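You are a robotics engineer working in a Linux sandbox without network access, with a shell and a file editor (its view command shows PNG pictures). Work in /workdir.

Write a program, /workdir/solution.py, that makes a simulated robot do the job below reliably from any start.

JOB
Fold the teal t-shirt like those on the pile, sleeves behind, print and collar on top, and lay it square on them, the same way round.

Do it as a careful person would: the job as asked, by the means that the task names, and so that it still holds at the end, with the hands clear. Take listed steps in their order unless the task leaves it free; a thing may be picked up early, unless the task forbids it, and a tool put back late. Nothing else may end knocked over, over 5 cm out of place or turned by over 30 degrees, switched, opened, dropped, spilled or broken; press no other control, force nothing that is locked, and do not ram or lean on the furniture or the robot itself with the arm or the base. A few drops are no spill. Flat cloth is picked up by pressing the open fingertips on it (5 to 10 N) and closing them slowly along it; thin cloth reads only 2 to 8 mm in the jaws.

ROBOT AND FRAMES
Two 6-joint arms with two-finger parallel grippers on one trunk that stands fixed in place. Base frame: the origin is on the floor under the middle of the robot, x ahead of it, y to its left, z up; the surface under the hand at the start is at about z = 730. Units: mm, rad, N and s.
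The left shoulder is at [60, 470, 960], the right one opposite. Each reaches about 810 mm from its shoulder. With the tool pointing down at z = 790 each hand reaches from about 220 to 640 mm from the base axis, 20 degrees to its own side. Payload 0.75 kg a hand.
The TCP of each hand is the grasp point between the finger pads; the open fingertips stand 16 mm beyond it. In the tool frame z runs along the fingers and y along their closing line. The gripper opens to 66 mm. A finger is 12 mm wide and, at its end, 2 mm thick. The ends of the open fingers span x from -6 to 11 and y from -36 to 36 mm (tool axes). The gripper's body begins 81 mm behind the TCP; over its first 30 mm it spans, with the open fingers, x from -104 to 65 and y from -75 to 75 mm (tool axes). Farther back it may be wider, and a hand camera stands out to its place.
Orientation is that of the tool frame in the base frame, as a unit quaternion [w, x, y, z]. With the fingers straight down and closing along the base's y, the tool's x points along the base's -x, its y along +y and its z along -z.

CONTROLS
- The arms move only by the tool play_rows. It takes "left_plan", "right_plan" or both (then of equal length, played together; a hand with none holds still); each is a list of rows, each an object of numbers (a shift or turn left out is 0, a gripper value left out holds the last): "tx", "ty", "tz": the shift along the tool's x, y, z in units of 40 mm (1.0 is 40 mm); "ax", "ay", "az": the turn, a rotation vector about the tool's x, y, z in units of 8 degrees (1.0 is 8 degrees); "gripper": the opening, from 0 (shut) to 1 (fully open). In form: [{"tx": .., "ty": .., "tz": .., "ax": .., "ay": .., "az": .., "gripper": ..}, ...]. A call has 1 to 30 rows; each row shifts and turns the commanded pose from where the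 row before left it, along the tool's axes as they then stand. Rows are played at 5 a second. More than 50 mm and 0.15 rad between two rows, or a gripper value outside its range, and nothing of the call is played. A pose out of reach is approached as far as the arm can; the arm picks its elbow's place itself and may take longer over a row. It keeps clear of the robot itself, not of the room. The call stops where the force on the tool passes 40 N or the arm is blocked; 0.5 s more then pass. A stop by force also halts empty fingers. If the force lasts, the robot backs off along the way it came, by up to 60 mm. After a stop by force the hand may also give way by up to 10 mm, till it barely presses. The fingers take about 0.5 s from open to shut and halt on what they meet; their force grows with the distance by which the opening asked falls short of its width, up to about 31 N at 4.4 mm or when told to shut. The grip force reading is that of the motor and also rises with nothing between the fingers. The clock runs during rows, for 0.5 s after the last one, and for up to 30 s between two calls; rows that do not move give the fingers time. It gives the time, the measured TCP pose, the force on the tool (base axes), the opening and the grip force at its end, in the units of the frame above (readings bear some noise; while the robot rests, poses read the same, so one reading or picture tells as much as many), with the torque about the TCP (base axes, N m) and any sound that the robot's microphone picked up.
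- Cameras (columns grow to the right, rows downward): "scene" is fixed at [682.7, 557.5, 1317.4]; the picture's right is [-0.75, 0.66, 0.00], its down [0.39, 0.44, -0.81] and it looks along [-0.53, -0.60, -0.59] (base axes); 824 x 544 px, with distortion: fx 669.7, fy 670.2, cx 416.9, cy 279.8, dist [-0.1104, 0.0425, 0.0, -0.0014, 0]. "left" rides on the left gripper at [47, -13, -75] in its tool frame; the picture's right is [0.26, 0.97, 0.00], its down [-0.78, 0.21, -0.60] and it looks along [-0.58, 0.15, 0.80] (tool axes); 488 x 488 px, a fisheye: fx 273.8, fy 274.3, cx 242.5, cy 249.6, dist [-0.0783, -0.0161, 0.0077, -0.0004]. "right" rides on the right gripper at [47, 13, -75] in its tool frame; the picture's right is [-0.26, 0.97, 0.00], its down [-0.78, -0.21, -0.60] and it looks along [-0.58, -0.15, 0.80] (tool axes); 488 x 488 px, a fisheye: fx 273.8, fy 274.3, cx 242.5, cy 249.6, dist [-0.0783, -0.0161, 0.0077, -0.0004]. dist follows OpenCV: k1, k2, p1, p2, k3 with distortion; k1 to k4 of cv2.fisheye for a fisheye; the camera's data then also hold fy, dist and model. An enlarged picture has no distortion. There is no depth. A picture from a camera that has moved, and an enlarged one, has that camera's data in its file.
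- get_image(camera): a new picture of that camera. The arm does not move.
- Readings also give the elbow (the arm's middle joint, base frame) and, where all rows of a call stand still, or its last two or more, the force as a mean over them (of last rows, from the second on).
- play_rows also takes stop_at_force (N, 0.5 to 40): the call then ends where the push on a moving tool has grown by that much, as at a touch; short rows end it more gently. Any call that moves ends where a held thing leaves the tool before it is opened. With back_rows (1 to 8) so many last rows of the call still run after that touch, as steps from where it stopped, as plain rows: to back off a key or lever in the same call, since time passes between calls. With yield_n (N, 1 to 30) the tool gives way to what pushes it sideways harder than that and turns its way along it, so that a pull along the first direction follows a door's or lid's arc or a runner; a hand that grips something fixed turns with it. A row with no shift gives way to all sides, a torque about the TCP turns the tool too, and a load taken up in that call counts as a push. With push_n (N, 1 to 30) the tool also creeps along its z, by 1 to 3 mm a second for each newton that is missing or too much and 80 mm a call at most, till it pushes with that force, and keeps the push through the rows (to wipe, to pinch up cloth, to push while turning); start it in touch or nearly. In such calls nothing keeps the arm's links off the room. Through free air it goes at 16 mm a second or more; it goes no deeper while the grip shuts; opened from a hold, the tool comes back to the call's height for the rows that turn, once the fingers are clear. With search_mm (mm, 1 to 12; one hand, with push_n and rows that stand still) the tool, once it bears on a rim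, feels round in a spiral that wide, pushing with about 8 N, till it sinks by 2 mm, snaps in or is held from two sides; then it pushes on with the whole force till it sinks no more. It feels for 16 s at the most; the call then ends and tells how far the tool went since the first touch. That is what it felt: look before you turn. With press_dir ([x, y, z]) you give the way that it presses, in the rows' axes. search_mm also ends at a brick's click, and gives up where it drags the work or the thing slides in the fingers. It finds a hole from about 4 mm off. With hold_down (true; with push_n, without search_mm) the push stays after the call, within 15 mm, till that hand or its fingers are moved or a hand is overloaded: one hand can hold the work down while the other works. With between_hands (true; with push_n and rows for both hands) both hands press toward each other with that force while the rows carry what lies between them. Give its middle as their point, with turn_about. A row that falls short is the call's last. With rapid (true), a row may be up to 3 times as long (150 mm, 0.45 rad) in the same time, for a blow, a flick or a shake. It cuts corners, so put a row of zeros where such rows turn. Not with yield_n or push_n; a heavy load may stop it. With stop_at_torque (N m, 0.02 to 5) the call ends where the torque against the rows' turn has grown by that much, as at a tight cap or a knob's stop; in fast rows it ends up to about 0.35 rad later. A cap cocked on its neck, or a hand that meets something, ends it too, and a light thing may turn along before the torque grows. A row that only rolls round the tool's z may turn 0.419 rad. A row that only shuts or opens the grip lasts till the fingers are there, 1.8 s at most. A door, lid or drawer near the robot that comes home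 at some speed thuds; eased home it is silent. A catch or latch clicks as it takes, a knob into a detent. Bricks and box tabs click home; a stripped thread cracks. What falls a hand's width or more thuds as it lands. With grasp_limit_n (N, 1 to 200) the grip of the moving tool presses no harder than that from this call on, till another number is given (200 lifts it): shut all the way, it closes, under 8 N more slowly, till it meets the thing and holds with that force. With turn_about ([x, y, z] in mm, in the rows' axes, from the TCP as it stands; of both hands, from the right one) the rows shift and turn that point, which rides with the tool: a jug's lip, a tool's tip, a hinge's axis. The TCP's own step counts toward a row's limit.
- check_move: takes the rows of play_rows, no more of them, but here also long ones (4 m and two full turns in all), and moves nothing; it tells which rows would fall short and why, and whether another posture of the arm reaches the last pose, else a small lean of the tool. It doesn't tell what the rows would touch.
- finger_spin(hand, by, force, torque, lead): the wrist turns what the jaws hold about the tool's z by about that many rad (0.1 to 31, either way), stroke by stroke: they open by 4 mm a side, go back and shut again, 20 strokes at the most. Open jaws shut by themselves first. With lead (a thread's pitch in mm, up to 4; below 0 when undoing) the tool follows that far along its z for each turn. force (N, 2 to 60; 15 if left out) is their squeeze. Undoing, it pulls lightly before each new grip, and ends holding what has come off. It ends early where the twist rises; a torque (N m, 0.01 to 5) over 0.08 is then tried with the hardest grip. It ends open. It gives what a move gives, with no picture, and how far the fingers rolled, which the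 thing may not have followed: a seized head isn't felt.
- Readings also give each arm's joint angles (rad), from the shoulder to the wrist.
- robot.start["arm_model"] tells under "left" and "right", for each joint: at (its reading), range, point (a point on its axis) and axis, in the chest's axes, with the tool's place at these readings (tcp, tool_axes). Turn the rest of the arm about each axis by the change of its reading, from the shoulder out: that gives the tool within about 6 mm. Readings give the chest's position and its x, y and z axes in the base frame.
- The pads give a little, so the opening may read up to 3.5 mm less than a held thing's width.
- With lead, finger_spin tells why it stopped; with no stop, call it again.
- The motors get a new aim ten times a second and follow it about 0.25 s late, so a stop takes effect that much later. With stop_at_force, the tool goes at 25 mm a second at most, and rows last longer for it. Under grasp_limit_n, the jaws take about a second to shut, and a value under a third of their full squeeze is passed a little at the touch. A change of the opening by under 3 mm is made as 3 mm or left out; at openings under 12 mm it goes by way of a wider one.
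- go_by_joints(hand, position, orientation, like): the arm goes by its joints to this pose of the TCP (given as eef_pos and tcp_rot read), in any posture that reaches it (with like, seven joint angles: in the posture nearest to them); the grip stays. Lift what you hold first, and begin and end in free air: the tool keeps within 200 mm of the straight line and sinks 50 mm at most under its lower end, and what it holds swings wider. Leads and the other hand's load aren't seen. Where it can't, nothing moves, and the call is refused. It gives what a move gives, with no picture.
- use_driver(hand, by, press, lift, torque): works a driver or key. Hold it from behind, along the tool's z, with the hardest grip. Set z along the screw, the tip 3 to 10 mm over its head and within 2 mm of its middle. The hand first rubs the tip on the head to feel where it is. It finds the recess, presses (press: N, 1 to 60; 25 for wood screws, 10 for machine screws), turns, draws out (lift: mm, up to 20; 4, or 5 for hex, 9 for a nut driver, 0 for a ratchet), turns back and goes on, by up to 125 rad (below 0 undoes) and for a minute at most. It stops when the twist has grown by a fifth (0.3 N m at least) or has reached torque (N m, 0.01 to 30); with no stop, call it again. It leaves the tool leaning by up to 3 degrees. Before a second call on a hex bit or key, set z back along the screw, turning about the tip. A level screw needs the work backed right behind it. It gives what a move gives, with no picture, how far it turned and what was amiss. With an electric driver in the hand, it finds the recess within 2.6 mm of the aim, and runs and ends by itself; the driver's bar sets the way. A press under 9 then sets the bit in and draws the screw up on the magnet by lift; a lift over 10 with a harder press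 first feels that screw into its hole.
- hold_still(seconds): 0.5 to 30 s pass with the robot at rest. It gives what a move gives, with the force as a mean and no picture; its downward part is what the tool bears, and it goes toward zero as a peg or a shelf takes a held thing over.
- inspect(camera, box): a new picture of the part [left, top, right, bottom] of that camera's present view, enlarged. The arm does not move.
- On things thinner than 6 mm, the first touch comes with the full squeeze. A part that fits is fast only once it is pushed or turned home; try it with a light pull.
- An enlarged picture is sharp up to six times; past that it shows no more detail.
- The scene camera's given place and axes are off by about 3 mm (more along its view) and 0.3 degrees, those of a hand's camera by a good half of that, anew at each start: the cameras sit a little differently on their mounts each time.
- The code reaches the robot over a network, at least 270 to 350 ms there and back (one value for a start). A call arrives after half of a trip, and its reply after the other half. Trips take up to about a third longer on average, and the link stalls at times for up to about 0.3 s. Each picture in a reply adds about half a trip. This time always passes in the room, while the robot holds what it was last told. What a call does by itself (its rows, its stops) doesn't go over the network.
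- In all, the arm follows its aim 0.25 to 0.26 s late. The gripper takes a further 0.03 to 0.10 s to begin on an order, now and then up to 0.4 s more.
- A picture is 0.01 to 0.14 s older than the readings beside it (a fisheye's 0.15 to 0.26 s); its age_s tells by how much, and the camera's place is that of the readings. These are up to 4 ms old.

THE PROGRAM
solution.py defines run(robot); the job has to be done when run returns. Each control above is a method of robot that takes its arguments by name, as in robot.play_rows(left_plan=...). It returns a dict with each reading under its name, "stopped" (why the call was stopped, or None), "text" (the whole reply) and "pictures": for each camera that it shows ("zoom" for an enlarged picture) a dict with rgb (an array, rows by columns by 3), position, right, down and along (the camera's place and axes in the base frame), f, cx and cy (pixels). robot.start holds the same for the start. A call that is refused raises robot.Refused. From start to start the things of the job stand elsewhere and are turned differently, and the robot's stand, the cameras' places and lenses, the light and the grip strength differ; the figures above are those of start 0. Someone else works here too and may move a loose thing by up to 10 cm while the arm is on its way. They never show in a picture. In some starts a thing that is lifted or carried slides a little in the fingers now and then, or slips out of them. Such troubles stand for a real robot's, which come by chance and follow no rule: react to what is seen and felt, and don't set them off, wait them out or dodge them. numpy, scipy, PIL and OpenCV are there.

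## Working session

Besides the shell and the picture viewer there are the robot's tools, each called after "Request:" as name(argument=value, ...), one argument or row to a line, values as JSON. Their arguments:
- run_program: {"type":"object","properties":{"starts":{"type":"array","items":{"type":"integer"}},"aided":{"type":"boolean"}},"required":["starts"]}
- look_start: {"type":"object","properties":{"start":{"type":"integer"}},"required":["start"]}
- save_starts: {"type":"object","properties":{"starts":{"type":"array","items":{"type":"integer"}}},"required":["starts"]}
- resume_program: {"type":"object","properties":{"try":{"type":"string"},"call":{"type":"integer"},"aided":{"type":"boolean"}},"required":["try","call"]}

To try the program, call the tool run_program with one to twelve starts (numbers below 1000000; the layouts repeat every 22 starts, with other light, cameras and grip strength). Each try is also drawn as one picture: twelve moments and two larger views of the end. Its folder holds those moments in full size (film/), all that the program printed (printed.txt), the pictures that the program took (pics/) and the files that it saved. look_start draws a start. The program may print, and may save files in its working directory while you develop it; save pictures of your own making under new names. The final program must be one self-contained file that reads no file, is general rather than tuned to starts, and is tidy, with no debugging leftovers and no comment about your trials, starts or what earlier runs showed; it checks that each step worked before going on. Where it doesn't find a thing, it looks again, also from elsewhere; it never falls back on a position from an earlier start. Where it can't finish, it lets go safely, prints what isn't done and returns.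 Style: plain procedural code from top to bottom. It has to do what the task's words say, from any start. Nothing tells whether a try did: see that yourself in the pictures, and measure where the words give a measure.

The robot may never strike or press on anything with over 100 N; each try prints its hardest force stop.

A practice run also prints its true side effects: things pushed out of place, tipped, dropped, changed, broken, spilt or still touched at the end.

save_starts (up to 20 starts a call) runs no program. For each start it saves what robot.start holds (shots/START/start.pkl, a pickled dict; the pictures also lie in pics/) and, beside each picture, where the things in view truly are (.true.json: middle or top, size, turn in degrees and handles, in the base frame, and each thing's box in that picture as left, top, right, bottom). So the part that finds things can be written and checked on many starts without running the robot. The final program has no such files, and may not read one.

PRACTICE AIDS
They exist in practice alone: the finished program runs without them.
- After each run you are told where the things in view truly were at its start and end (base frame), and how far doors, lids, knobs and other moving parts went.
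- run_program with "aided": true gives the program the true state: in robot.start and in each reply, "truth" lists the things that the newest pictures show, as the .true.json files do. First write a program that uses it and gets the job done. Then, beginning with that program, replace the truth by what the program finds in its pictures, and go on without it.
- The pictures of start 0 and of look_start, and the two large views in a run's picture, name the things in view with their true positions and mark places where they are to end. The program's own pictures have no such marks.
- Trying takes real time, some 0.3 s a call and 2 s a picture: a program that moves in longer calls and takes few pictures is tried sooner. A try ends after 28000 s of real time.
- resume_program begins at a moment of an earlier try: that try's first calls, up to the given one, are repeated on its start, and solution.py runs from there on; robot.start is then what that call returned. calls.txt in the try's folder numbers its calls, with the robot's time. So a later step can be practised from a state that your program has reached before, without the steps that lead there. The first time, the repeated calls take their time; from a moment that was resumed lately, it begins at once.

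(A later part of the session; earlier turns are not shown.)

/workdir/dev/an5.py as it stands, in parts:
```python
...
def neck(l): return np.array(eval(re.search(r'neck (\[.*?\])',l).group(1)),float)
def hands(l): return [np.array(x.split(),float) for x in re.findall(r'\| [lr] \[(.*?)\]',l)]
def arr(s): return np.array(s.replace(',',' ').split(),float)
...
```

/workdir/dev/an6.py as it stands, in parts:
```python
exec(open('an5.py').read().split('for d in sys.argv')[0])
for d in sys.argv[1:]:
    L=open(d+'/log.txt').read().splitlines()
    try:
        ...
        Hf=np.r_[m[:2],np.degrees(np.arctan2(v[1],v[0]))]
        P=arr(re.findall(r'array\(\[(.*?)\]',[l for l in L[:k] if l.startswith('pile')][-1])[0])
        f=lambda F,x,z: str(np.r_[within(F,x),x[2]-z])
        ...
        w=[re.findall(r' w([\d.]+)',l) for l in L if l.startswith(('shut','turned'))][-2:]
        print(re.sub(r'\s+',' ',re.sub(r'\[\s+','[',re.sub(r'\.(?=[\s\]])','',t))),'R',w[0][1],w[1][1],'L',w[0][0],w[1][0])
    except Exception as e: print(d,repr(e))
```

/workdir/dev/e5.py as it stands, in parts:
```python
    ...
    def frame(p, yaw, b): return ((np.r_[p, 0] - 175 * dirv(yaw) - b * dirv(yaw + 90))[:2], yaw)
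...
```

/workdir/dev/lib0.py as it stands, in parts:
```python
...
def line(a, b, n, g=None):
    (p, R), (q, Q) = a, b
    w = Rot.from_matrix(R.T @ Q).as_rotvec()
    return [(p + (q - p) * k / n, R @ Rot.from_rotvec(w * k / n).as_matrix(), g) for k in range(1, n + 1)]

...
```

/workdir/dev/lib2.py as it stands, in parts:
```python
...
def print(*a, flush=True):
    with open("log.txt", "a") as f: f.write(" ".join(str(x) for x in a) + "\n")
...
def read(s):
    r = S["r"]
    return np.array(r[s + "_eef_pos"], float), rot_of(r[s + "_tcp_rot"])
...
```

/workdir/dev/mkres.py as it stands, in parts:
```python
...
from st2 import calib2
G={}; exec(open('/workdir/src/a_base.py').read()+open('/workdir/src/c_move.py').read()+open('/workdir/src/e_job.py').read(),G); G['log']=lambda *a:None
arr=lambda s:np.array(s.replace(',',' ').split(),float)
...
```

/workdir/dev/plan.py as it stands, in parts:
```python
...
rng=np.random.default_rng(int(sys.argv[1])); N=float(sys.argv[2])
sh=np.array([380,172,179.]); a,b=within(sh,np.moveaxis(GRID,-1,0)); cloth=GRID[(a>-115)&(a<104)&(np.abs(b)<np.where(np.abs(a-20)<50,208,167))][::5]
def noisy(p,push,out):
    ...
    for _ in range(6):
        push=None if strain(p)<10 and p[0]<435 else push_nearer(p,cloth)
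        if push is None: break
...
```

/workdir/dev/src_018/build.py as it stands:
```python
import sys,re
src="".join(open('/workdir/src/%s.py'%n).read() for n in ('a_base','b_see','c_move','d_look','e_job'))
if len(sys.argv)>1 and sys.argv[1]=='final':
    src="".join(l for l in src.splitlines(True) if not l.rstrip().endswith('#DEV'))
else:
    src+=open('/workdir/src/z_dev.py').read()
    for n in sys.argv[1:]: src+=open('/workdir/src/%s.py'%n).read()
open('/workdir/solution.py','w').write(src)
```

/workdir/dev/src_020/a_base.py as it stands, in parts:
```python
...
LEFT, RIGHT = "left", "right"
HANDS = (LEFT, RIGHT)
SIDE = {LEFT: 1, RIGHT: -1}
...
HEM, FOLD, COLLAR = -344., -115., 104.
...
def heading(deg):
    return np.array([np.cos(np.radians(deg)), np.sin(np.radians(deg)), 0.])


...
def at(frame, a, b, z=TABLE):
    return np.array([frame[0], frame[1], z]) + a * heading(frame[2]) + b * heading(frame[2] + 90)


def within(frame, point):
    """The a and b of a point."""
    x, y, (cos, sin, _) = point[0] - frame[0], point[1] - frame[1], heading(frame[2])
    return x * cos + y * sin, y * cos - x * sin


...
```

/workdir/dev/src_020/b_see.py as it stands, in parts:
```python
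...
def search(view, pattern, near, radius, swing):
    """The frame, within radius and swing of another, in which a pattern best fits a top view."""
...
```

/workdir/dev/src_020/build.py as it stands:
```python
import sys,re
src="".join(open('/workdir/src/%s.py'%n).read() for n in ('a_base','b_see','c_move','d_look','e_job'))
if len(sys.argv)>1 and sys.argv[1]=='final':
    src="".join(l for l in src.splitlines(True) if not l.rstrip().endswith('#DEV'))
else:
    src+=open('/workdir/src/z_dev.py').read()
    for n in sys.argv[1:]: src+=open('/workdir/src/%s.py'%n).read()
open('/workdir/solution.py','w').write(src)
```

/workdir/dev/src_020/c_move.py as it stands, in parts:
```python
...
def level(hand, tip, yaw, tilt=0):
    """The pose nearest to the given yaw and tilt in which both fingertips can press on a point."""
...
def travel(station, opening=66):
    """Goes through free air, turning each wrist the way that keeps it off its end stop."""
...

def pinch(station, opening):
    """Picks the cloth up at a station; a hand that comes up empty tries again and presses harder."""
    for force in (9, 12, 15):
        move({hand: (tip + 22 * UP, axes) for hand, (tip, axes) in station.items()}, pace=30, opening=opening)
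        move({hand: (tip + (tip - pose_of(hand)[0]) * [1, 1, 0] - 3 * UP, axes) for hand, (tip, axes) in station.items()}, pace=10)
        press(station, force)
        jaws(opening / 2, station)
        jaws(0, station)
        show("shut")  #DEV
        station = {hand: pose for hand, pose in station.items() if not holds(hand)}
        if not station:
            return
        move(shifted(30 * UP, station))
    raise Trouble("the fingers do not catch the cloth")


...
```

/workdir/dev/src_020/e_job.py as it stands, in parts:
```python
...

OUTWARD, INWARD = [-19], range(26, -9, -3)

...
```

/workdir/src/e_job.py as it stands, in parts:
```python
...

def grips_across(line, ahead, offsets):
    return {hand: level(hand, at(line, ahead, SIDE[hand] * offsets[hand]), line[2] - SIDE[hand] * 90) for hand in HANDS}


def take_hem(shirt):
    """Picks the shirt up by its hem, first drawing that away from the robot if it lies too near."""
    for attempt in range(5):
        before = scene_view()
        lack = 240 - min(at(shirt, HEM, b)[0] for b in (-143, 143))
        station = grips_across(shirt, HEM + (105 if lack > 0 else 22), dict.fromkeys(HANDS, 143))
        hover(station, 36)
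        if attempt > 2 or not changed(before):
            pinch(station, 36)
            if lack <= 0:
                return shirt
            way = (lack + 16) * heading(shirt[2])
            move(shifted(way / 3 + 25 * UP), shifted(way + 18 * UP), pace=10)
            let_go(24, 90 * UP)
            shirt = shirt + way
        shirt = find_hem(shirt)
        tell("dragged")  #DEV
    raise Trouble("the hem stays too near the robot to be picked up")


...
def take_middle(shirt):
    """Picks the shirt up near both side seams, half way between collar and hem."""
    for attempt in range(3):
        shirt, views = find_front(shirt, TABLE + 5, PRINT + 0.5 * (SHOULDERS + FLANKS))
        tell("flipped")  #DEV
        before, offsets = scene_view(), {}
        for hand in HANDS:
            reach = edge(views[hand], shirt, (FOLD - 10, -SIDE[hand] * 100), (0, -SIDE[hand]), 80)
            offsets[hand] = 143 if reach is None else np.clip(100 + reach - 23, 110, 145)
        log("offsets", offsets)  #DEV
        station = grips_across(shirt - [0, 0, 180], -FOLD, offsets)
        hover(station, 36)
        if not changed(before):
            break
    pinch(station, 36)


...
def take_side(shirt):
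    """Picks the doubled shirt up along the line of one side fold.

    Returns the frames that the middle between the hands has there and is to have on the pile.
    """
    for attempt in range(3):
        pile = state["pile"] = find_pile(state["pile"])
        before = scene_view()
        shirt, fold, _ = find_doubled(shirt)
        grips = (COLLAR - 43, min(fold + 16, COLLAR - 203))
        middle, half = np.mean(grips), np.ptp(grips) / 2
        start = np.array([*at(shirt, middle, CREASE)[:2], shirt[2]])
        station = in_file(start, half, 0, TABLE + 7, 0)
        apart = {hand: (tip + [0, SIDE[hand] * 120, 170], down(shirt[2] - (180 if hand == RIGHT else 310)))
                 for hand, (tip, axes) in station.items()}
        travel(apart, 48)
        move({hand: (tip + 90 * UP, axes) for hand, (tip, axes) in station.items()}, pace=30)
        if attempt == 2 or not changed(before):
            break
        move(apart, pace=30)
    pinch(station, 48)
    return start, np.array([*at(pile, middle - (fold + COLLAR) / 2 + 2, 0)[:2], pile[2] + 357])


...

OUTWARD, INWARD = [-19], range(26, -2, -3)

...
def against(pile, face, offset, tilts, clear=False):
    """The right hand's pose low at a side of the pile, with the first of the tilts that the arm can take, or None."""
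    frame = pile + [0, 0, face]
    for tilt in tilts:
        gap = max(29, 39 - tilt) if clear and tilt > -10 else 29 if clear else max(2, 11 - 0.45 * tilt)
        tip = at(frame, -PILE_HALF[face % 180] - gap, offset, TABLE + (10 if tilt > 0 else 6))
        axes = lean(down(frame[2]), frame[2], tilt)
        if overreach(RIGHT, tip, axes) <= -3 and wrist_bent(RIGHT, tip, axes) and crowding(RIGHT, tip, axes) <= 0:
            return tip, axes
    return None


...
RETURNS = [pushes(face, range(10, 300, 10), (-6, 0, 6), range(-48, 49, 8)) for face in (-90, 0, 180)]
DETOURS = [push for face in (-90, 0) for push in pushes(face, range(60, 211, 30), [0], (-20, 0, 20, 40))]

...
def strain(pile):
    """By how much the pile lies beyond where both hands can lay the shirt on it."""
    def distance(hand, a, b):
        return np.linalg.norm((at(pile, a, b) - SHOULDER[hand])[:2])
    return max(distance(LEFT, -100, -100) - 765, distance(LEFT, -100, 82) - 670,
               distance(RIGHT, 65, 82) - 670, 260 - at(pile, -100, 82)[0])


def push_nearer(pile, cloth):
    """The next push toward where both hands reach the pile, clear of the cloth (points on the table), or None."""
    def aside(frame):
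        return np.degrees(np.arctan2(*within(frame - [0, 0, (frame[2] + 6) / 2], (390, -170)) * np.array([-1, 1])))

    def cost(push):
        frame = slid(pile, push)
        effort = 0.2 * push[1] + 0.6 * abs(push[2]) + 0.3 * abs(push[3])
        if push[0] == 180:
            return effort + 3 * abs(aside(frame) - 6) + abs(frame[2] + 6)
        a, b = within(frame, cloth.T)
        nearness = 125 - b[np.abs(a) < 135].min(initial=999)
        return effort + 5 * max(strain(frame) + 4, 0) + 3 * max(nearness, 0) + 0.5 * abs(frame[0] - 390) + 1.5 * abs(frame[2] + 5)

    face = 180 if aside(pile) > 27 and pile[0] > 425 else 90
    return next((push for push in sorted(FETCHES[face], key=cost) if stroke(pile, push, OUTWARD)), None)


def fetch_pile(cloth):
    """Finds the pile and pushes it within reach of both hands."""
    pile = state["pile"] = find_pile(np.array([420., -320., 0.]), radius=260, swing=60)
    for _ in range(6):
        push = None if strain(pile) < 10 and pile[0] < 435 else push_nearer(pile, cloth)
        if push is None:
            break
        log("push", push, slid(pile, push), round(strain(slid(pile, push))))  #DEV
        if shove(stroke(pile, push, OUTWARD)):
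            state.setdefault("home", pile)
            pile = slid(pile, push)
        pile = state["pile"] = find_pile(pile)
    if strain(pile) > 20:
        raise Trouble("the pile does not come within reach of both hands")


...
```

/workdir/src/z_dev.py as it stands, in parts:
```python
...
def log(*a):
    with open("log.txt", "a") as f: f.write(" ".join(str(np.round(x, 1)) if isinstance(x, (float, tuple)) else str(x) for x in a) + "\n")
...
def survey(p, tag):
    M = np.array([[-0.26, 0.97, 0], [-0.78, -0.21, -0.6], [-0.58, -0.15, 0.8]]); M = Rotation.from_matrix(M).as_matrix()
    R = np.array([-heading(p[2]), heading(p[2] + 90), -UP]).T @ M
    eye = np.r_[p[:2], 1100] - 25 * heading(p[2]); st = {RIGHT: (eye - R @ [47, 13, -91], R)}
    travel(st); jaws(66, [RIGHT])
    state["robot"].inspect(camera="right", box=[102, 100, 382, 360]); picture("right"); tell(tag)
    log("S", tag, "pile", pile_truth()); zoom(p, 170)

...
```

View /workdir/pics/m.png

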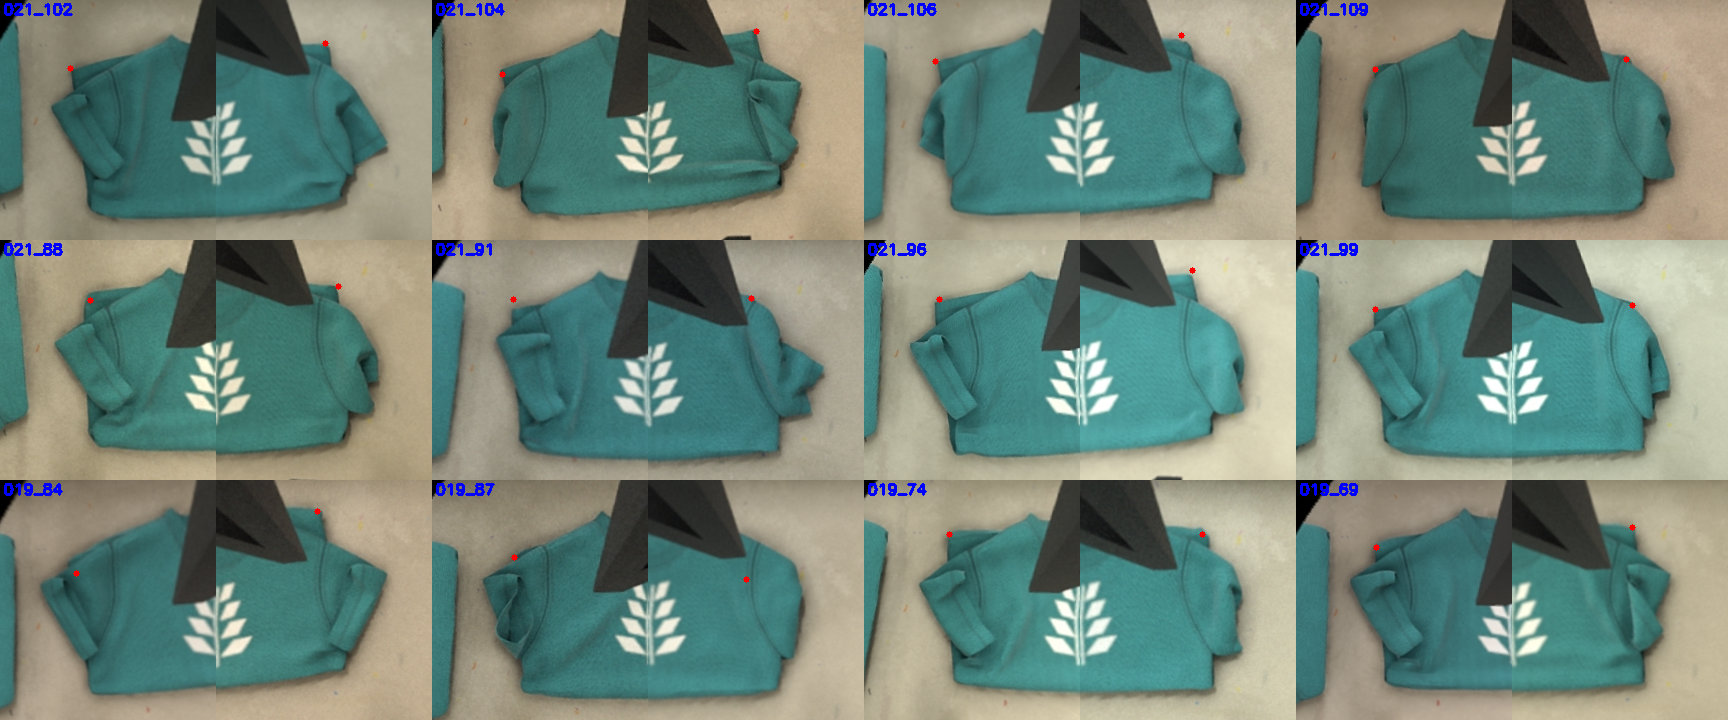

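```bash
cd /workdir/dev; cat > an8.py <<'E'
exec(open('an5.py').read().split('for d in sys.argv')[0])
for d in sys.argv[1:]:
    L=open(d+'/log.txt').read().splitlines()
    try:
        k=[k for k,l in enumerate(L) if l.startswith('turned')][0]; pl=[l for l in L[:k] if l.startswith('pile')][-1]
        est=arr(re.search(r'\[(.*?)\]',pl).group(1)); P=arr(re.findall(r'array\(\[(.*?)\]',pl)[0])
        la=[l for l in L[k:] if l.startswith('laid')][0]; h=hands(la); T=[l for l in L[k:] if l.startswith('T laid')]
        S=arr(re.findall(r'array\(\[(.*?)\]',[l for l in L if l.startswith('S laid')][0])[0])
        c=np.array(eval(re.search(r'corners (\[\[.*?\]\])',T[-1]).group(1)),float); ab=np.array([within(S,q) for q in c])
        t=d.split('/')[-1].replace('start','').ljust(8)+' est %s %.0f L %s R %s neck %s %s box a %.0f %.0f b %.0f %.0f top %s '%(np.array(within(P,est)),est[2]-P[2],np.r_[within(P,h[0]),h[0][2]-772],np.r_[within(P,h[1]),h[1][2]-772],np.array(within(P,neck(T[0]))),np.array(within(S,neck(T[-1]))),ab[:,0].min(),ab[:,0].max(),ab[:,1].min(),ab[:,1].max(),T[-1].split()[3][:3])+[l for l in L if l.startswith('packet')][0]
        print(re.sub(r'\s+',' ',re.sub(r'\[\s+','[',re.sub(r'\.(?=[\s\]])','',t))))
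    except Exception as e: print(d,repr(e))
E
python3 an8.py ../runs/019_* ../runs/021_*; python3 an6.py ../runs/019_start{84,87,74}
```

```text
019_66 est [-5 2] -0 L [-91 96 13] R [66 82 23] neck [107 7] [102 2] box a -118 104 b -87 97 top 804 packet [7.1 -6.3] 4.5
019_68 est [1 2] 1 L [-85 92 15] R [72 83 23] neck [104 -0] [99 -14] box a -113 113 b -88 94 top 806 packet [3.5 -16.1] -3.1
019_69 est [4 1] 1 L [-83 91 17] R [74 84 27] neck [101 11] [100 1] box a -115 98 b -80 106 top 812 packet [6.6 -8 ] 4.3
019_74 est [-4 -0] 0 L [-96 92 13] R [66 80 23] neck [100 0] [98 -5] box a -117 93 b -90 90 top 813 packet [1.2 -6.3] -1.5
019_76 est [-2 -1] -0 L [-89 89 18] R [72 82 24] neck [109 12] [106 9] box a -123 114 b -95 110 top 810 packet [13.3 0.3] 2.6
019_83 est [-2 1] 0 L [-92 92 16] R [72 79 23] neck [109 6] [105 -4] box a -103 93 b -103 101 top 806 packet [11 -1.8] -2.4
019_84 est [-2 1] 1 L [-81 95 15] R [61 84 24] neck [109 11] [110 5] box a -113 108 b -85 102 top 811 packet [13 -8.7] 4.7
019_87 est [1 3] 1 L [-94 94 12] R [73 87 22] neck [94 1] [89 -14] box a -177 83 b -122 110 top 806 packet [-5.3 -8.2] -9.1
021_102 est [0 2] -0 L [-85 91 18] R [74 82 18] neck [112 4] [109 -5] box a -101 99 b -92 99 top 806 packet [17.2 -2.7] -2.1
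021_104 est [-5 -3] 0 L [-90 89 15] R [68 78 23] neck [109 9] [107 1] box a -108 103 b -92 107 top 804 packet [11.1 -6.4] 2.3
021_106 est [-0 4] 0 L [-79 96 17] R [64 86 23] neck [112 10] [110 -3] box a -103 112 b -79 99 top 805 packet [16.9 -8.7] 1.2
021_109 est [-2 -1] 1 L [-97 91 15] R [74 81 24] neck [115 9] [113 1] box a -104 124 b -111 102 top 810 packet [18.2 -0.1] -0.6
021_88 est [-4 -5] -0 L [-89 91 13] R [66 75 23] neck [98 5] [94 2] box a -120 107 b -68 97 top 810 packet [-3.2 1.6] -0.3
021_91 est [8 2] 1 L [-83 91 16] R [80 84 22] neck [101 14] [100 4] box a -117 94 b -97 106 top 817 packet [8.9 -0.8] 3.1
021_96 est [-0 -5] 1 L [-91 85 16] R [71 75 23] neck [119 13] [118 9] box a -105 114 b -99 102 top 804 packet [19.7 -4.2] 5.0
021_99 est [-2 1] 1 L [-94 90 13] R [73 82 23] neck [106 -3] [103 -12] box a -109 100 b -92 99 top 815 packet [5.8 -4.3] -4.3
019_84 span 150 hang [73 22 -90] [17 47 -232] [82 -35 -328] [126 1 -71] | back [-9 21 18] [68 16 4] | laid [-10 27 8] [68 18 2] R 7.9 3.5 L 7.3 3.2
019_87 span 168 hang [-71 17 -148] [-27 -5 -289] [35 -29 -319] [117 -4 -67] | back [-60 7 3] [12 -3 1] | laid [-62 6 1] [11 -1 1] R 2.8 2.5 L 5.3 4.3
019_74 span 160 hang [98 15 -46] [30 71 -228] [33 -18 -330] [117 -4 -78] | back [9 29 31] [6 14 11] | laid [9 52 1] [-0 22 1] R 6.7 4.1 L 7.0 5.9
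```

```bash
cd /workdir/src; python3 - <<'E'
import re
s=open('e_job.py').read()
s=re.sub(r'TO_AND_FRO = .*','''TO_AND_FRO = [((36, 335), (36, 335)), ((3, 266), (-11, 280)), ((-65, 238), (-75, 236)), ((-99, 186), (-117, 188)),
              ((-92, 168), (-107, 170)), ((29, 62), (31, 62)), ((75, 22), (80, 22))]''',s)
s=s.replace("gap = max(29, 39 - tilt) if clear and tilt > -10 else 29 if clear else max(2, 11 - 0.45 * tilt)","gap = (max(29, 33 - 1.2 * tilt) if tilts is INWARD else 29) if clear else max(2, 11 - 0.45 * tilt)")
s=s.replace("range(26, -2, -3)","range(26, -9, -3)")
s=s.replace('''def grips_across(line, ahead, offsets):
    return {hand: level(hand, at(line, ahead, SIDE[hand] * offsets[hand]), line[2] - SIDE[hand] * 90) for hand in HANDS}''',
'''def grips_across(line, left, right):
    """Both hands on the table at these (a, b), their fingers closing along a line."""
    return {hand: level(hand, at(line, *spot), line[2] - SIDE[hand] * 90) for hand, spot in zip(HANDS, (left, right))}''')
s=s.replace('''        station = grips_across(shirt, HEM + (105 if lack > 0 else 22), dict.fromkeys(HANDS, 143))
''','''        ahead = HEM + (105 if lack > 0 else 22)
        station = grips_across(shirt, (ahead, 143), (ahead, -143))
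''')
s=s.replace("grips_across(shirt - [0, 0, 180], -FOLD, offsets)","grips_across(shirt - [0, 0, 180], (-FOLD, offsets[LEFT]), (-FOLD - 10, -offsets[RIGHT]))")
s=s.replace("travel(apart, 48)","travel(apart, 54)").replace("pinch(station, 48)","pinch(station, 54, 12)")
open('e_job.py','w').write(s)
s=open('c_move.py').read()
s=s.replace("def pinch(station, opening):","def pinch(station, opening, least=9):").replace("for force in (9, 12, 15):","for force in (least, least + 3, least + 6):")
open('c_move.py','w').write(s)
s=open('z_dev.py').read()
s=s.replace("- 25 * heading(p[2])","+ 25 * heading(p[2])")
open('z_dev.py','w').write(s)
E
python3 build.py; cd ../dev; for s in 1 2 3 4 5 6; do python3 plan.py $s 1 0 3 4 8 9 10 11 17 19 21 > /tmp/plan$s.txt & done; wait; cat > pl.sh <<'E'
cat /tmp/plan?.txt | python3 -c "
import sys,re,numpy as np
T=[]
for l in sys.stdin:
    v=np.array(re.findall(r'\[([^\]]*)\]',l)[-1].split(),float); T+=[min(map(int,re.findall(r' t(-?\d+)',l)))]
    if np.hypot(*v[:2])>30 or abs(v[2])>18: print(l.strip())
print(np.unique(T,return_counts=True))
"
E
sh pl.sh
```

```text
8 (506, -344, -29)  (180,120,0,24) (90,120,12,-10) -> [ 373 -169  -11] s-20 | (-90,120,6,19) t23 (-90,80,6,-6) t26 (0,60,0,6) t-1 (0,70,0,-17) t5 [18 11 24] cpu 8
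8 (506, -344, -29)  (180,120,0,24) (90,110,6,0) -> [ 387 -162  -14] s-31 | (-90,120,6,19) t20 (-90,80,6,-3) t26 [-110  -25   30] cpu 8
11 (501, -345, 2)  (180,100,0,-4) (90,150,6,-6) -> [ 387 -173  -16] s-24 | (-90,126,0,25) t23 (-90,70,6,11) t26 (0,90,0,9) t-4 (-90,40,6,-10) t26 [  4 -17  19] cpu 6
11 (501, -345, 2)  (180,110,0,-9) (90,160,6,0) -> [ 385 -166  -11] s-21 | (-90,126,0,25) t17 (-90,110,6,9) t26 (0,90,6,-18) t2 [ 24 -21   5] cpu 9
8 (506, -344, -29)  (180,120,0,24) (90,120,0,-5) -> [ 383 -180   -7] s2 | (-90,120,0,24) t26 (-90,80,6,-16) t26 (0,110,6,-13) t5 [ 10 -41  13] cpu 10
(array([-4, -1,  2,  5,  8, 11, 14, 17, 20, 23, 26]), array([ 2,  6, 19, 13,  5,  1,  3,  3,  3,  1,  4]))
```

```bash
cd /workdir/src; python3 - <<'E'
import re
s=open('e_job.py').read()
s=s.replace('''def push_nearer(pile, cloth):
    """The next push toward where both hands reach the pile, clear of the cloth (points on the table), or None."""
''','''def push_nearer(pile, cloth, ahead):
    """The next push toward where both hands reach the pile, at about this x and clear of the cloth, or None."""
''')
s=s.replace("(390, -170)","(ahead, -170)").replace("abs(frame[0] - 390)","abs(frame[0] - ahead)").replace("pile[0] > 425 else","pile[0] > ahead + 30 else")
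s=s.replace('''    for _ in range(6):
        push = None if strain(pile) < 10 and pile[0] < 435 else push_nearer(pile, cloth)''','''    ahead = np.clip(pile[0] - 50, 385, 418)
    for _ in range(6):
        push = None if strain(pile) < 10 and pile[0] < 445 else push_nearer(pile, cloth, ahead)''')
s=s.replace("[0], (-20, 0, 20, 40))]","[0], (-40, -20, 0, 20, 40, 60))]").replace("range(60, 211, 30)","range(60, 181, 30)")
open('e_job.py','w').write(s)
E
python3 build.py; cd ../dev; sed -i 's/p\[0\]<435 else push_nearer(p,cloth)/p[0]<445 else push_nearer(p,cloth,np.clip(home[0]-50,385,418))/; s/np.array(\[380,172,179.\])/np.array([403,172,179.])/' plan.py; for s in 1 2 3 4 5 6; do python3 plan.py $s 1 0 3 4 8 9 10 11 17 19 21 > /tmp/plan$s.txt & done; wait; sh pl.sh; cat /tmp/plan1.txt
```

```text
8 (506, -344, -29)  (180,90,0,22) (90,160,18,0) -> [ 399 -170   -9] s-7 | (-90,90,0,18) t20 (-90,110,6,0) t26 (0,100,6,-16) t5 [  1 -34  11] cpu 16
(array([-1,  2,  5,  8, 11, 14, 17, 20, 23, 26]), array([ 3,  7, 13, 10,  8,  5,  3,  1,  4,  6]))
0 (444, -310, 2)  (90,160,24,-6) -> [ 373 -162   -3] s-9 | (-90,60,0,18) t26 (-90,110,6,-4) t26 (0,40,6,-8) t2 [13 -4  0] cpu 6
3 (484, -367, -7)  (90,210,24,0) (180,30,12,4) (90,20,0,-1) -> [ 424 -133   -5] s-26 | (-90,90,0,27) t14 (-90,140,6,-28) t26 (0,20,6,-3) t5 [ 4 -4 -2] cpu 11
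4 (479, -287, 2)  (180,60,0,-7) (90,110,6,-9) -> [ 408 -178  -15] s-10 | (0,60,0,6) t20 (-90,90,6,7) t11 [-10   3  -2] cpu 8
8 (506, -344, -29)  (180,90,0,22) (90,150,12,6) -> [ 391 -155   -7] s-20 | (-90,60,0,18) t23 (-90,90,0,-18) t26 (0,120,0,-19) t17 [ 0 -5  1] cpu 17
9 (436, -325, 12)  (90,160,12,-19) -> [ 387 -164   -6] s-9 | (-90,120,0,36) t26 (-90,50,6,-12) t26 [ 4 -4 -1] cpu 5
10 (468, -322, 19)  (90,180,18,-22) -> [ 372 -161    1] s-1 | (-90,114,6,18) t26 (-90,80,6,13) t26 (0,50,6,-4) t5 [ 10 -12   5] cpu 9
11 (501, -345, 2)  (180,80,0,-6) (90,160,12,6) -> [ 368 -158   -8] s-21 | (-90,120,0,36) t23 (-90,120,0,0) t26 (0,80,6,-19) t5 [6 3 5] cpu 13
17 (504, -320, 1)  (180,80,0,-3) (90,150,6,-6) -> [ 410 -157   -9] s-17 | (-90,150,0,15) t11 (0,110,-6,0) t8 [15 -5 -2] cpu 10
19 (434, -321, 16)  (90,170,12,-20) -> [ 370 -155   -5] s-17 | (-90,120,0,36) t23 (-90,70,6,-17) t26 [13 -4  1] cpu 6
21 (532, -352, -7)  (180,110,0,4) (90,170,18,-7) -> [ 382 -184   -7] s4 | (-90,90,0,27) t26 (-90,90,0,-18) t26 (0,130,6,5) t2 [  3 -28   3] cpu 23
```

Request:
run_program(
  starts=[110,113,114,118,121,127,131,111,112,115,122,123],
  aided=true,
)

```text
start 110: the program ran to its end; ended at 326 s after 189 calls; force stops 0; side effects: none; picture: runs/032_start110/film.png
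truly, at the start (base frame, mm): teal t-shirt middle [442.0, 136.0, 732.0], its own corners (two of the hem, then the upper outer ends) [[184.0, 13.0, 732.0], [244.0, 341.0, 732.0], [600.0, 364.0, 733.0], [510.0, -133.0, 733.0]], the middle of its top edge [642.0, 100.0, 732.0], 100% lying open; folded teal t-shirt middle [444.0, -310.0, 761.0], turned -88.0 degrees; folded teal t-shirt middle [455.0, -317.0, 740.0], turned -91.0 degrees
truly, at the end (base frame, mm): teal t-shirt middle [456.0, -313.0, 784.0], its own corners (two of the hem, then the upper outer ends) [[555.0, -248.0, 773.0], [550.0, -309.0, 773.0], [484.0, -307.0, 772.0], [476.0, -332.0, 793.0]], the middle of its top edge [564.0, -301.0, 783.0], 28% lying open; folded teal t-shirt middle [452.0, -305.0, 761.0], turned -83.0 degrees; folded teal t-shirt middle [453.0, -299.0, 740.0], turned -80.0 degrees; mixing dish middle [372.0, -750.0, 928.0], turned 0.0 degrees

start 113: the program ran to its end; ended at 354 s after 199 calls; force stops 0; side effects: none; picture: runs/032_start113/film.png
truly, at the start (base frame, mm): teal t-shirt middle [459.0, 137.0, 732.0], its own corners (two of the hem, then the upper outer ends) [[206.0, 5.0, 732.0], [254.0, 335.0, 732.0], [609.0, 371.0, 733.0], [537.0, -129.0, 733.0]], the middle of its top edge [660.0, 108.0, 732.0], 100% lying open
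truly, at the end (base frame, mm): teal t-shirt middle [468.0, -380.0, 784.0], its own corners (two of the hem, then the upper outer ends) [[563.0, -358.0, 773.0], [548.0, -363.0, 777.0], [543.0, -396.0, 772.0], [474.0, -410.0, 793.0]], the middle of its top edge [575.0, -397.0, 773.0], 27% lying open; folded teal t-shirt middle [479.0, -370.0, 761.0], turned -96.0 degrees; folded teal t-shirt middle [490.0, -372.0, 740.0], turned -98.0 degrees; mixing dish middle [372.0, -750.0, 928.0], turned 0.0 degrees
truly, parts that move: spray bottle trigger turns from 0 (shut) to 20 (open) degrees: -0 at the start, -0 to -0 on the way, -0 at the end; top sink counter drawer slides from 0 (shut) to 475 (open) mm: 0 at the start, 0 to 0 on the way, 0 at the end; second sink counter drawer slides from 0 (shut) to 475 (open) mm: 0 at the start, 0 to 0 on the way, 0 at the end; third sink counter drawer slides from 0 (shut) to 475 (open) mm: 0 at the start, 0 to 0 on the way, 0 at the end

start 114: the program ran to its end; ended at 304 s after 179 calls; force stops 0; side effects: none; picture: runs/032_start114/film.png
truly, at the start (base frame, mm): teal t-shirt middle [499.0, 109.0, 732.0], its own corners (two of the hem, then the upper outer ends) [[295.0, -90.0, 732.0], [245.0, 239.0, 732.0], [575.0, 376.0, 733.0], [650.0, -123.0, 733.0]], the middle of its top edge [700.0, 139.0, 732.0], 100% lying open; folded teal t-shirt middle [479.0, -287.0, 761.0], turned -88.0 degrees; folded teal t-shirt middle [490.0, -294.0, 740.0], turned -91.0 degrees
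truly, at the end (base frame, mm): teal t-shirt middle [482.0, -278.0, 785.0], its own corners (two of the hem, then the upper outer ends) [[581.0, -231.0, 773.0], [564.0, -261.0, 773.0], [531.0, -283.0, 772.0], [507.0, -301.0, 791.0]], the middle of its top edge [588.0, -281.0, 778.0], 27% lying open; folded teal t-shirt middle [483.0, -279.0, 761.0], turned -87.0 degrees; folded teal t-shirt middle [488.0, -276.0, 740.0], turned -85.0 degrees; mixing dish middle [372.0, -750.0, 928.0], turned 0.0 degrees
truly, parts that move: spray bottle trigger turns from 0 (shut) to 20 (open) degrees: -0 at the start, -0 to -0 on the way, -0 at the end; top sink counter drawer slides from 0 (shut) to 475 (open) mm: 0 at the start, 0 to 0 on the way, 0 at the end

start 118: the program ran to its end; ended at 341 s after 197 calls; force stops 0; side effects: tee pile was pushed out of place; picture: runs/032_start118/film.png
truly, at the start (base frame, mm): teal t-shirt middle [465.0, 134.0, 732.0], its own corners (two of the hem, then the upper outer ends) [[277.0, -80.0, 732.0], [202.0, 244.0, 732.0], [520.0, 406.0, 733.0], [634.0, -85.0, 733.0]], the middle of its top edge [662.0, 180.0, 732.0], 100% lying open
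truly, at the end (base frame, mm): teal t-shirt middle [380.0, -334.0, 782.0], its own corners (two of the hem, then the upper outer ends) [[499.0, -308.0, 773.0], [465.0, -375.0, 773.0], [412.0, -340.0, 772.0], [396.0, -354.0, 784.0]], the middle of its top edge [484.0, -364.0, 780.0], 30% lying open; folded teal t-shirt middle [384.0, -327.0, 761.0], turned -107.0 degrees; folded teal t-shirt middle [401.0, -335.0, 740.0], turned -106.0 degrees
Not done: the pile is not back in its place - no push takes it any nearer

start 121: the program ran to its end; ended at 295 s after 171 calls; force stops 0; side effects: none; picture: runs/032_start121/film.png
truly, at the start (base frame, mm): teal t-shirt middle [501.0, 135.0, 732.0], its own corners (two of the hem, then the upper outer ends) [[248.0, 4.0, 732.0], [296.0, 334.0, 732.0], [652.0, 368.0, 733.0], [577.0, -131.0, 732.0]], the middle of its top edge [702.0, 105.0, 732.0], 100% lying open
truly, at the end (base frame, mm): teal t-shirt middle [514.0, -355.0, 785.0], its own corners (two of the hem, then the upper outer ends) [[600.0, -282.0, 773.0], [597.0, -330.0, 773.0], [592.0, -343.0, 773.0], [538.0, -376.0, 796.0]], the middle of its top edge [615.0, -329.0, 782.0], 28% lying open; folded teal t-shirt middle [504.0, -341.0, 761.0], turned -76.0 degrees; folded teal t-shirt middle [520.0, -328.0, 740.0], turned -78.0 degrees; mixing dish middle [372.0, -750.0, 928.0], turned 0.0 degrees
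truly, parts that move: top sink counter drawer slides from 0 (shut) to 475 (open) mm: 0 at the start, 0 to 0 on the way, 0 at the end; second sink counter drawer slides from 0 (shut) to 475 (open) mm: 0 at the start, 0 to 0 on the way, 0 at the end

start 127: the program ran to its end; ended at 338 s after 197 calls; force stops 0; side effects: none; picture: runs/032_start127/film.png
truly, at the start (base frame, mm): teal t-shirt middle [521.0, 149.0, 732.0], its own corners (two of the hem, then the upper outer ends) [[273.0, 8.0, 732.0], [308.0, 339.0, 732.0], [662.0, 388.0, 733.0], [609.0, -114.0, 733.0]], the middle of its top edge [723.0, 128.0, 732.0], 100% lying open; folded teal t-shirt middle [504.0, -320.0, 761.0], turned -89.0 degrees; folded teal t-shirt middle [515.0, -328.0, 740.0], turned -92.0 degrees
truly, at the end (base frame, mm): teal t-shirt middle [514.0, -328.0, 782.0], its own corners (two of the hem, then the upper outer ends) [[620.0, -247.0, 771.0], [602.0, -337.0, 773.0], [549.0, -317.0, 773.0], [544.0, -346.0, 785.0]], the middle of its top edge [623.0, -321.0, 777.0], 30% lying open; folded teal t-shirt middle [514.0, -318.0, 761.0], turned -85.0 degrees; folded teal t-shirt middle [517.0, -311.0, 740.0], turned -81.0 degrees; mixing dish middle [422.0, -700.0, 928.0], turned 0.0 degrees

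start 131: the program ran to its end; ended at 350 s after 197 calls; force stops 0; side effects: none; picture: runs/032_start131/film.png
truly, at the start (base frame, mm): teal t-shirt middle [498.0, 131.0, 732.0], its own corners (two of the hem, then the upper outer ends) [[273.0, -43.0, 732.0], [261.0, 290.0, 732.0], [604.0, 387.0, 733.0], [622.0, -117.0, 733.0]], the middle of its top edge [701.0, 138.0, 732.0], 100% lying open; folded teal t-shirt middle [532.0, -352.0, 761.0], turned -97.0 degrees; folded teal t-shirt middle [541.0, -367.0, 740.0], turned -100.0 degrees
truly, at the end (base frame, mm): teal t-shirt middle [531.0, -356.0, 783.0], its own corners (two of the hem, then the upper outer ends) [[652.0, -315.0, 773.0], [595.0, -364.0, 773.0], [549.0, -371.0, 773.0], [551.0, -378.0, 792.0]], the middle of its top edge [641.0, -386.0, 784.0], 31% lying open; folded teal t-shirt middle [533.0, -346.0, 761.0], turned -102.0 degrees; folded teal t-shirt middle [535.0, -344.0, 740.0], turned -104.0 degrees; mixing dish middle [422.0, -750.0, 928.0], turned 0.0 degrees

start 111: the program ran to its end; ended at 333 s after 187 calls; force stops 0; side effects: none; picture: runs/032_start111/film.png
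truly, at the start (base frame, mm): teal t-shirt middle [442.0, 139.0, 732.0], its own corners (two of the hem, then the upper outer ends) [[248.0, -70.0, 732.0], [182.0, 257.0, 732.0], [504.0, 409.0, 733.0], [604.0, -85.0, 733.0]], the middle of its top edge [641.0, 179.0, 732.0], 100% lying open; folded teal t-shirt middle [386.0, -346.0, 761.0], turned -75.0 degrees; folded teal t-shirt middle [400.0, -345.0, 740.0], turned -78.0 degrees
truly, at the end (base frame, mm): teal t-shirt middle [387.0, -344.0, 784.0], its own corners (two of the hem, then the upper outer ends) [[470.0, -272.0, 773.0], [450.0, -314.0, 773.0], [423.0, -345.0, 772.0], [402.0, -366.0, 794.0]], the middle of its top edge [495.0, -312.0, 776.0], 28% lying open; folded teal t-shirt middle [389.0, -340.0, 761.0], turned -76.0 degrees; folded teal t-shirt middle [402.0, -335.0, 740.0], turned -77.0 degrees; mixing dish middle [372.0, -750.0, 928.0], turned 0.0 degrees
truly, parts that move: top sink counter drawer slides from 0 (shut) to 475 (open) mm: 0 at the start, 0 to 0 on the way, 0 at the end

start 112: the program ran to its end; ended at 290 s after 177 calls; force stops 0; side effects: none; picture: runs/032_start112/film.png
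truly, at the start (base frame, mm): teal t-shirt middle [415.0, 166.0, 732.0], its own corners (two of the hem, then the upper outer ends) [[188.0, -7.0, 732.0], [179.0, 326.0, 732.0], [523.0, 422.0, 733.0], [537.0, -83.0, 733.0]], the middle of its top edge [618.0, 172.0, 732.0], 100% lying open; folded teal t-shirt middle [310.0, -302.0, 761.0], turned -85.0 degrees; folded teal t-shirt middle [324.0, -307.0, 740.0], turned -88.0 degrees
truly, at the end (base frame, mm): teal t-shirt middle [322.0, -310.0, 782.0], its own corners (two of the hem, then the upper outer ends) [[435.0, -246.0, 774.0], [404.0, -347.0, 773.0], [355.0, -312.0, 773.0], [345.0, -329.0, 788.0]], the middle of its top edge [436.0, -309.0, 775.0], 31% lying open; folded teal t-shirt middle [326.0, -304.0, 761.0], turned -93.0 degrees; folded teal t-shirt middle [336.0, -309.0, 740.0], turned -94.0 degrees; mixing dish middle [372.0, -750.0, 928.0], turned 0.0 degrees
truly, parts that move: top sink counter drawer slides from 0 (shut) to 475 (open) mm: 0 at the start, 0 to 0 on the way, 0 at the end

start 115: the program ran to its end; ended at 314 s after 177 calls; force stops 0; side effects: none; picture: runs/032_start115/film.png
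truly, at the start (base frame, mm): teal t-shirt middle [450.0, 81.0, 732.0], its own corners (two of the hem, then the upper outer ends) [[196.0, -49.0, 732.0], [246.0, 281.0, 732.0], [602.0, 313.0, 733.0], [525.0, -186.0, 733.0]], the middle of its top edge [651.0, 50.0, 732.0], 100% lying open; folded teal t-shirt middle [332.0, -309.0, 761.0], turned -104.0 degrees; folded teal t-shirt middle [339.0, -321.0, 740.0], turned -107.0 degrees
truly, at the end (base frame, mm): teal t-shirt middle [334.0, -287.0, 783.0], its own corners (two of the hem, then the upper outer ends) [[467.0, -224.0, 750.0], [419.0, -293.0, 773.0], [377.0, -285.0, 772.0], [356.0, -320.0, 783.0]], the middle of its top edge [432.0, -313.0, 779.0], 30% lying open; folded teal t-shirt middle [341.0, -287.0, 761.0], turned -104.0 degrees; folded teal t-shirt middle [354.0, -299.0, 740.0], turned -104.0 degrees; mixing dish middle [372.0, -750.0, 928.0], turned 0.0 degrees

start 122: the program ran to its end; ended at 317 s after 177 calls; force stops 0; side effects: none; picture: runs/032_start122/film.png
truly, at the start (base frame, mm): teal t-shirt middle [456.0, 154.0, 732.0], its own corners (two of the hem, then the upper outer ends) [[250.0, -44.0, 732.0], [203.0, 286.0, 732.0], [534.0, 420.0, 733.0], [605.0, -80.0, 733.0]], the middle of its top edge [657.0, 182.0, 732.0], 100% lying open; folded teal t-shirt middle [384.0, -312.0, 761.0], turned -115.0 degrees; folded teal t-shirt middle [389.0, -318.0, 740.0], turned -118.0 degrees
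truly, at the end (base frame, mm): teal t-shirt middle [368.0, -302.0, 783.0], its own corners (two of the hem, then the upper outer ends) [[485.0, -274.0, 773.0], [452.0, -354.0, 773.0], [427.0, -312.0, 773.0], [361.0, -320.0, 781.0]], the middle of its top edge [472.0, -331.0, 776.0], 30% lying open; folded teal t-shirt middle [363.0, -298.0, 761.0], turned -107.0 degrees; folded teal t-shirt middle [374.0, -306.0, 740.0], turned -108.0 degrees

start 123: the program ran to its end; ended at 324 s after 191 calls; force stops 0; side effects: none; picture: runs/032_start123/film.png
truly, at the start (base frame, mm): teal t-shirt middle [452.0, 151.0, 732.0], its own corners (two of the hem, then the upper outer ends) [[242.0, -42.0, 732.0], [202.0, 289.0, 732.0], [536.0, 415.0, 733.0], [596.0, -86.0, 733.0]], the middle of its top edge [653.0, 175.0, 732.0], 100% lying open; folded teal t-shirt middle [436.0, -301.0, 761.0], turned -75.0 degrees; folded teal t-shirt middle [449.0, -300.0, 740.0], turned -77.0 degrees
truly, at the end (base frame, mm): teal t-shirt middle [424.0, -302.0, 785.0], its own corners (two of the hem, then the upper outer ends) [[497.0, -233.0, 773.0], [521.0, -287.0, 773.0], [473.0, -309.0, 773.0], [419.0, -306.0, 773.0]], the middle of its top edge [527.0, -276.0, 782.0], 28% lying open; folded teal t-shirt middle [428.0, -299.0, 761.0], turned -75.0 degrees; folded teal t-shirt middle [441.0, -293.0, 740.0], turned -77.0 degrees; mixing dish middle [372.0, -750.0, 928.0], turned 0.0 degrees
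```

```bash
cd /workdir/dev; R=$(ls -d ../runs/032_*); python3 an7.py $R | cut -c1-170; python3 an8.py $R; K=-1 N=6 python3 top.py $R; grep -E "^(STOP|UNR|TROU|DEVERR)" ../runs/032_*/log.txt | cut -c1-200
```

```text
032_110  | l n5 F12.9 z735 e15 a-100 b 104 w 7.0/8   6.5/6   3.5/32  | r n8 F12.8 z736 e26 a  59 b 103 w 5.9/23  5.7/22  5.4/21  fold -105 hem 97
032_111  | l n5 F12.5 z734 e14 a-101 b 107 w 6.4/22  5.9/22  5.5/22  | r n6 F13.8 z739 e23 a  58 b 101 w 6.2/16  5.9/15  5.3/15  fold -113 hem 85
032_112  | l n5 F13.4 z734 e14 a-101 b 106 w 6.3/22  5.9/20  4.9/33  | r n7 F12.8 z740 e27 a  60 b  99 w 6.3/19  5.9/19  5.2/33  fold -113 hem 96
032_113  | l n3 F12.0 z736 e 9 a-102 b 106 w 6.5/25  6.5/25  5.4/21  | r n5 F13.0 z741 e21 a  59 b 101 w 8.2/5   4.4/30  4.1/30  fold -112 hem 92
032_114  | l n3 F12.0 z736 e 9 a-103 b 105 w 7.0/10  6.5/8   6.1/8   | r n4 F12.3 z740 e17 a  59 b 100 w 6.1/16  5.3/29  4.9/29  fold -109 hem 96
032_115  | l n7 F14.2 z732 e19 a-103 b 103 w 2.1/33  2.0/33  1.7/33  | r n6 F13.3 z735 e18 a  59 b 100 w 5.0/33  4.9/33  4.3/33  fold -96 hem 116
032_118  | l n6 F12.8 z733 e17 a-100 b 104 w 6.9/4   3.1/28  2.9/28  | r n6 F13.9 z739 e22 a  59 b 102 w 5.8/20  5.7/20  5.5/19  fold -106 hem 93
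032_121  | l n5 F13.4 z736 e16 a-101 b 105 w 5.5/20  5.3/20  4.8/18  | r n7 F13.4 z737 e24 a  59 b 100 w 6.0/18  5.8/16  5.0/28  fold -109 hem 86
032_122  | l n5 F12.5 z734 e14 a-102 b 104 w 3.0/33  3.0/33  2.3/33  | r n7 F14.3 z735 e22 a  58 b 101 w 8.2/7   7.3/4   5.0/33  fold -103 hem 98
032_123  | l n6 F14.4 z735 e18 a-101 b 105 w 5.6/34  5.6/33  5.0/34  | r n8 F12.0 z737 e27 a  59 b 101 w 4.2/33  3.8/33  3.8/33  fold -107 hem 81
032_127  | l n5 F12.1 z733 e13 a-103 b 104 w 3.4/33  3.4/33  2.7/33  | r n8 F11.3 z736 e30 a  58 b 104 w 5.7/33  5.3/33  4.9/33  fold -102 hem 97
032_131  | l n6 F12.8 z733 e17 a-102 b 106 w 8.1/4   4.3/23  3.5/22  | r n6 F12.9 z740 e24 a  60 b 100 w 5.9/19  5.7/19  5.4/18  fold -108 hem 93
032_110 est [-4 -0] -0 L [-91 85 13] R [60 76 24] neck [112 3] [110 -3] box a -98 116 b -82 94 top 803 packet [4.8 -9.3] 2.5
032_111 est [1 -3] 0 L [-89 78 17] R [71 74 23] neck [112 14] [109 4] box a -109 110 b -90 95 top 804 packet [9.8 -6.6] 3.8
032_112 est [8 -2] 1 L [-81 79 14] R [79 76 23] neck [112 8] [109 1] box a -110 107 b -108 101 top 803 packet [12.9 -5.7] -1.3
032_113 est [-2 2] -0 L [-87 84 17] R [65 78 22] neck [104 2] [99 -4] box a -118 105 b -84 91 top 804 packet [1.4 -18.4] 3.2
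032_114 est [-2 1] 1 L [-92 81 17] R [65 82 20] neck [109 6] [101 -3] box a -112 105 b -82 99 top 807 packet [6.4 -10.9] 3.8
032_115 est [-3 -5] -0 L [-99 77 19] R [66 70 25] neck [95 10] [93 -2] box a -113 109 b -108 103 top 804 packet [-1.2 -7 ] 1.5
032_118 est [-2 7] 1 L [-96 90 11] R [64 84 22] neck [108 3] [107 -4] box a -99 111 b -97 95 top 801 packet [7.2 -8.9] 0.2
032_121 est [-5 -4] 0 L [-98 76 18] R [65 73 23] neck [111 19] [107 4] box a -109 107 b -95 98 top 806 packet [14.6 -4.9] 3.7
032_122 est [-5 0] 0 L [-99 82 14] R [62 77 23] neck [113 14] [112 3] box a -97 108 b -98 99 top 805 packet [14.1 -8.6] 4.7
032_123 est [-2 -4] 0 L [-82 83 12] R [58 76 24] neck [103 15] [102 3] box a -119 113 b -83 105 top 808 packet [5.8 -14.1] 8.7
032_127 est [-2 -2] 0 L [-99 80 13] R [64 75 23] neck [107 6] [105 -1] box a -112 104 b -100 100 top 799 packet [4 -7.6] -2.3
032_131 est [-3 1] 0 L [-94 83 15] R [68 78 25] neck [110 4] [108 -10] box a -101 106 b -90 96 top 806 packet [6.1 -11.7] -1.2
../runs/032_start118/log.txt:TROUBLE no push takes it any nearer
```

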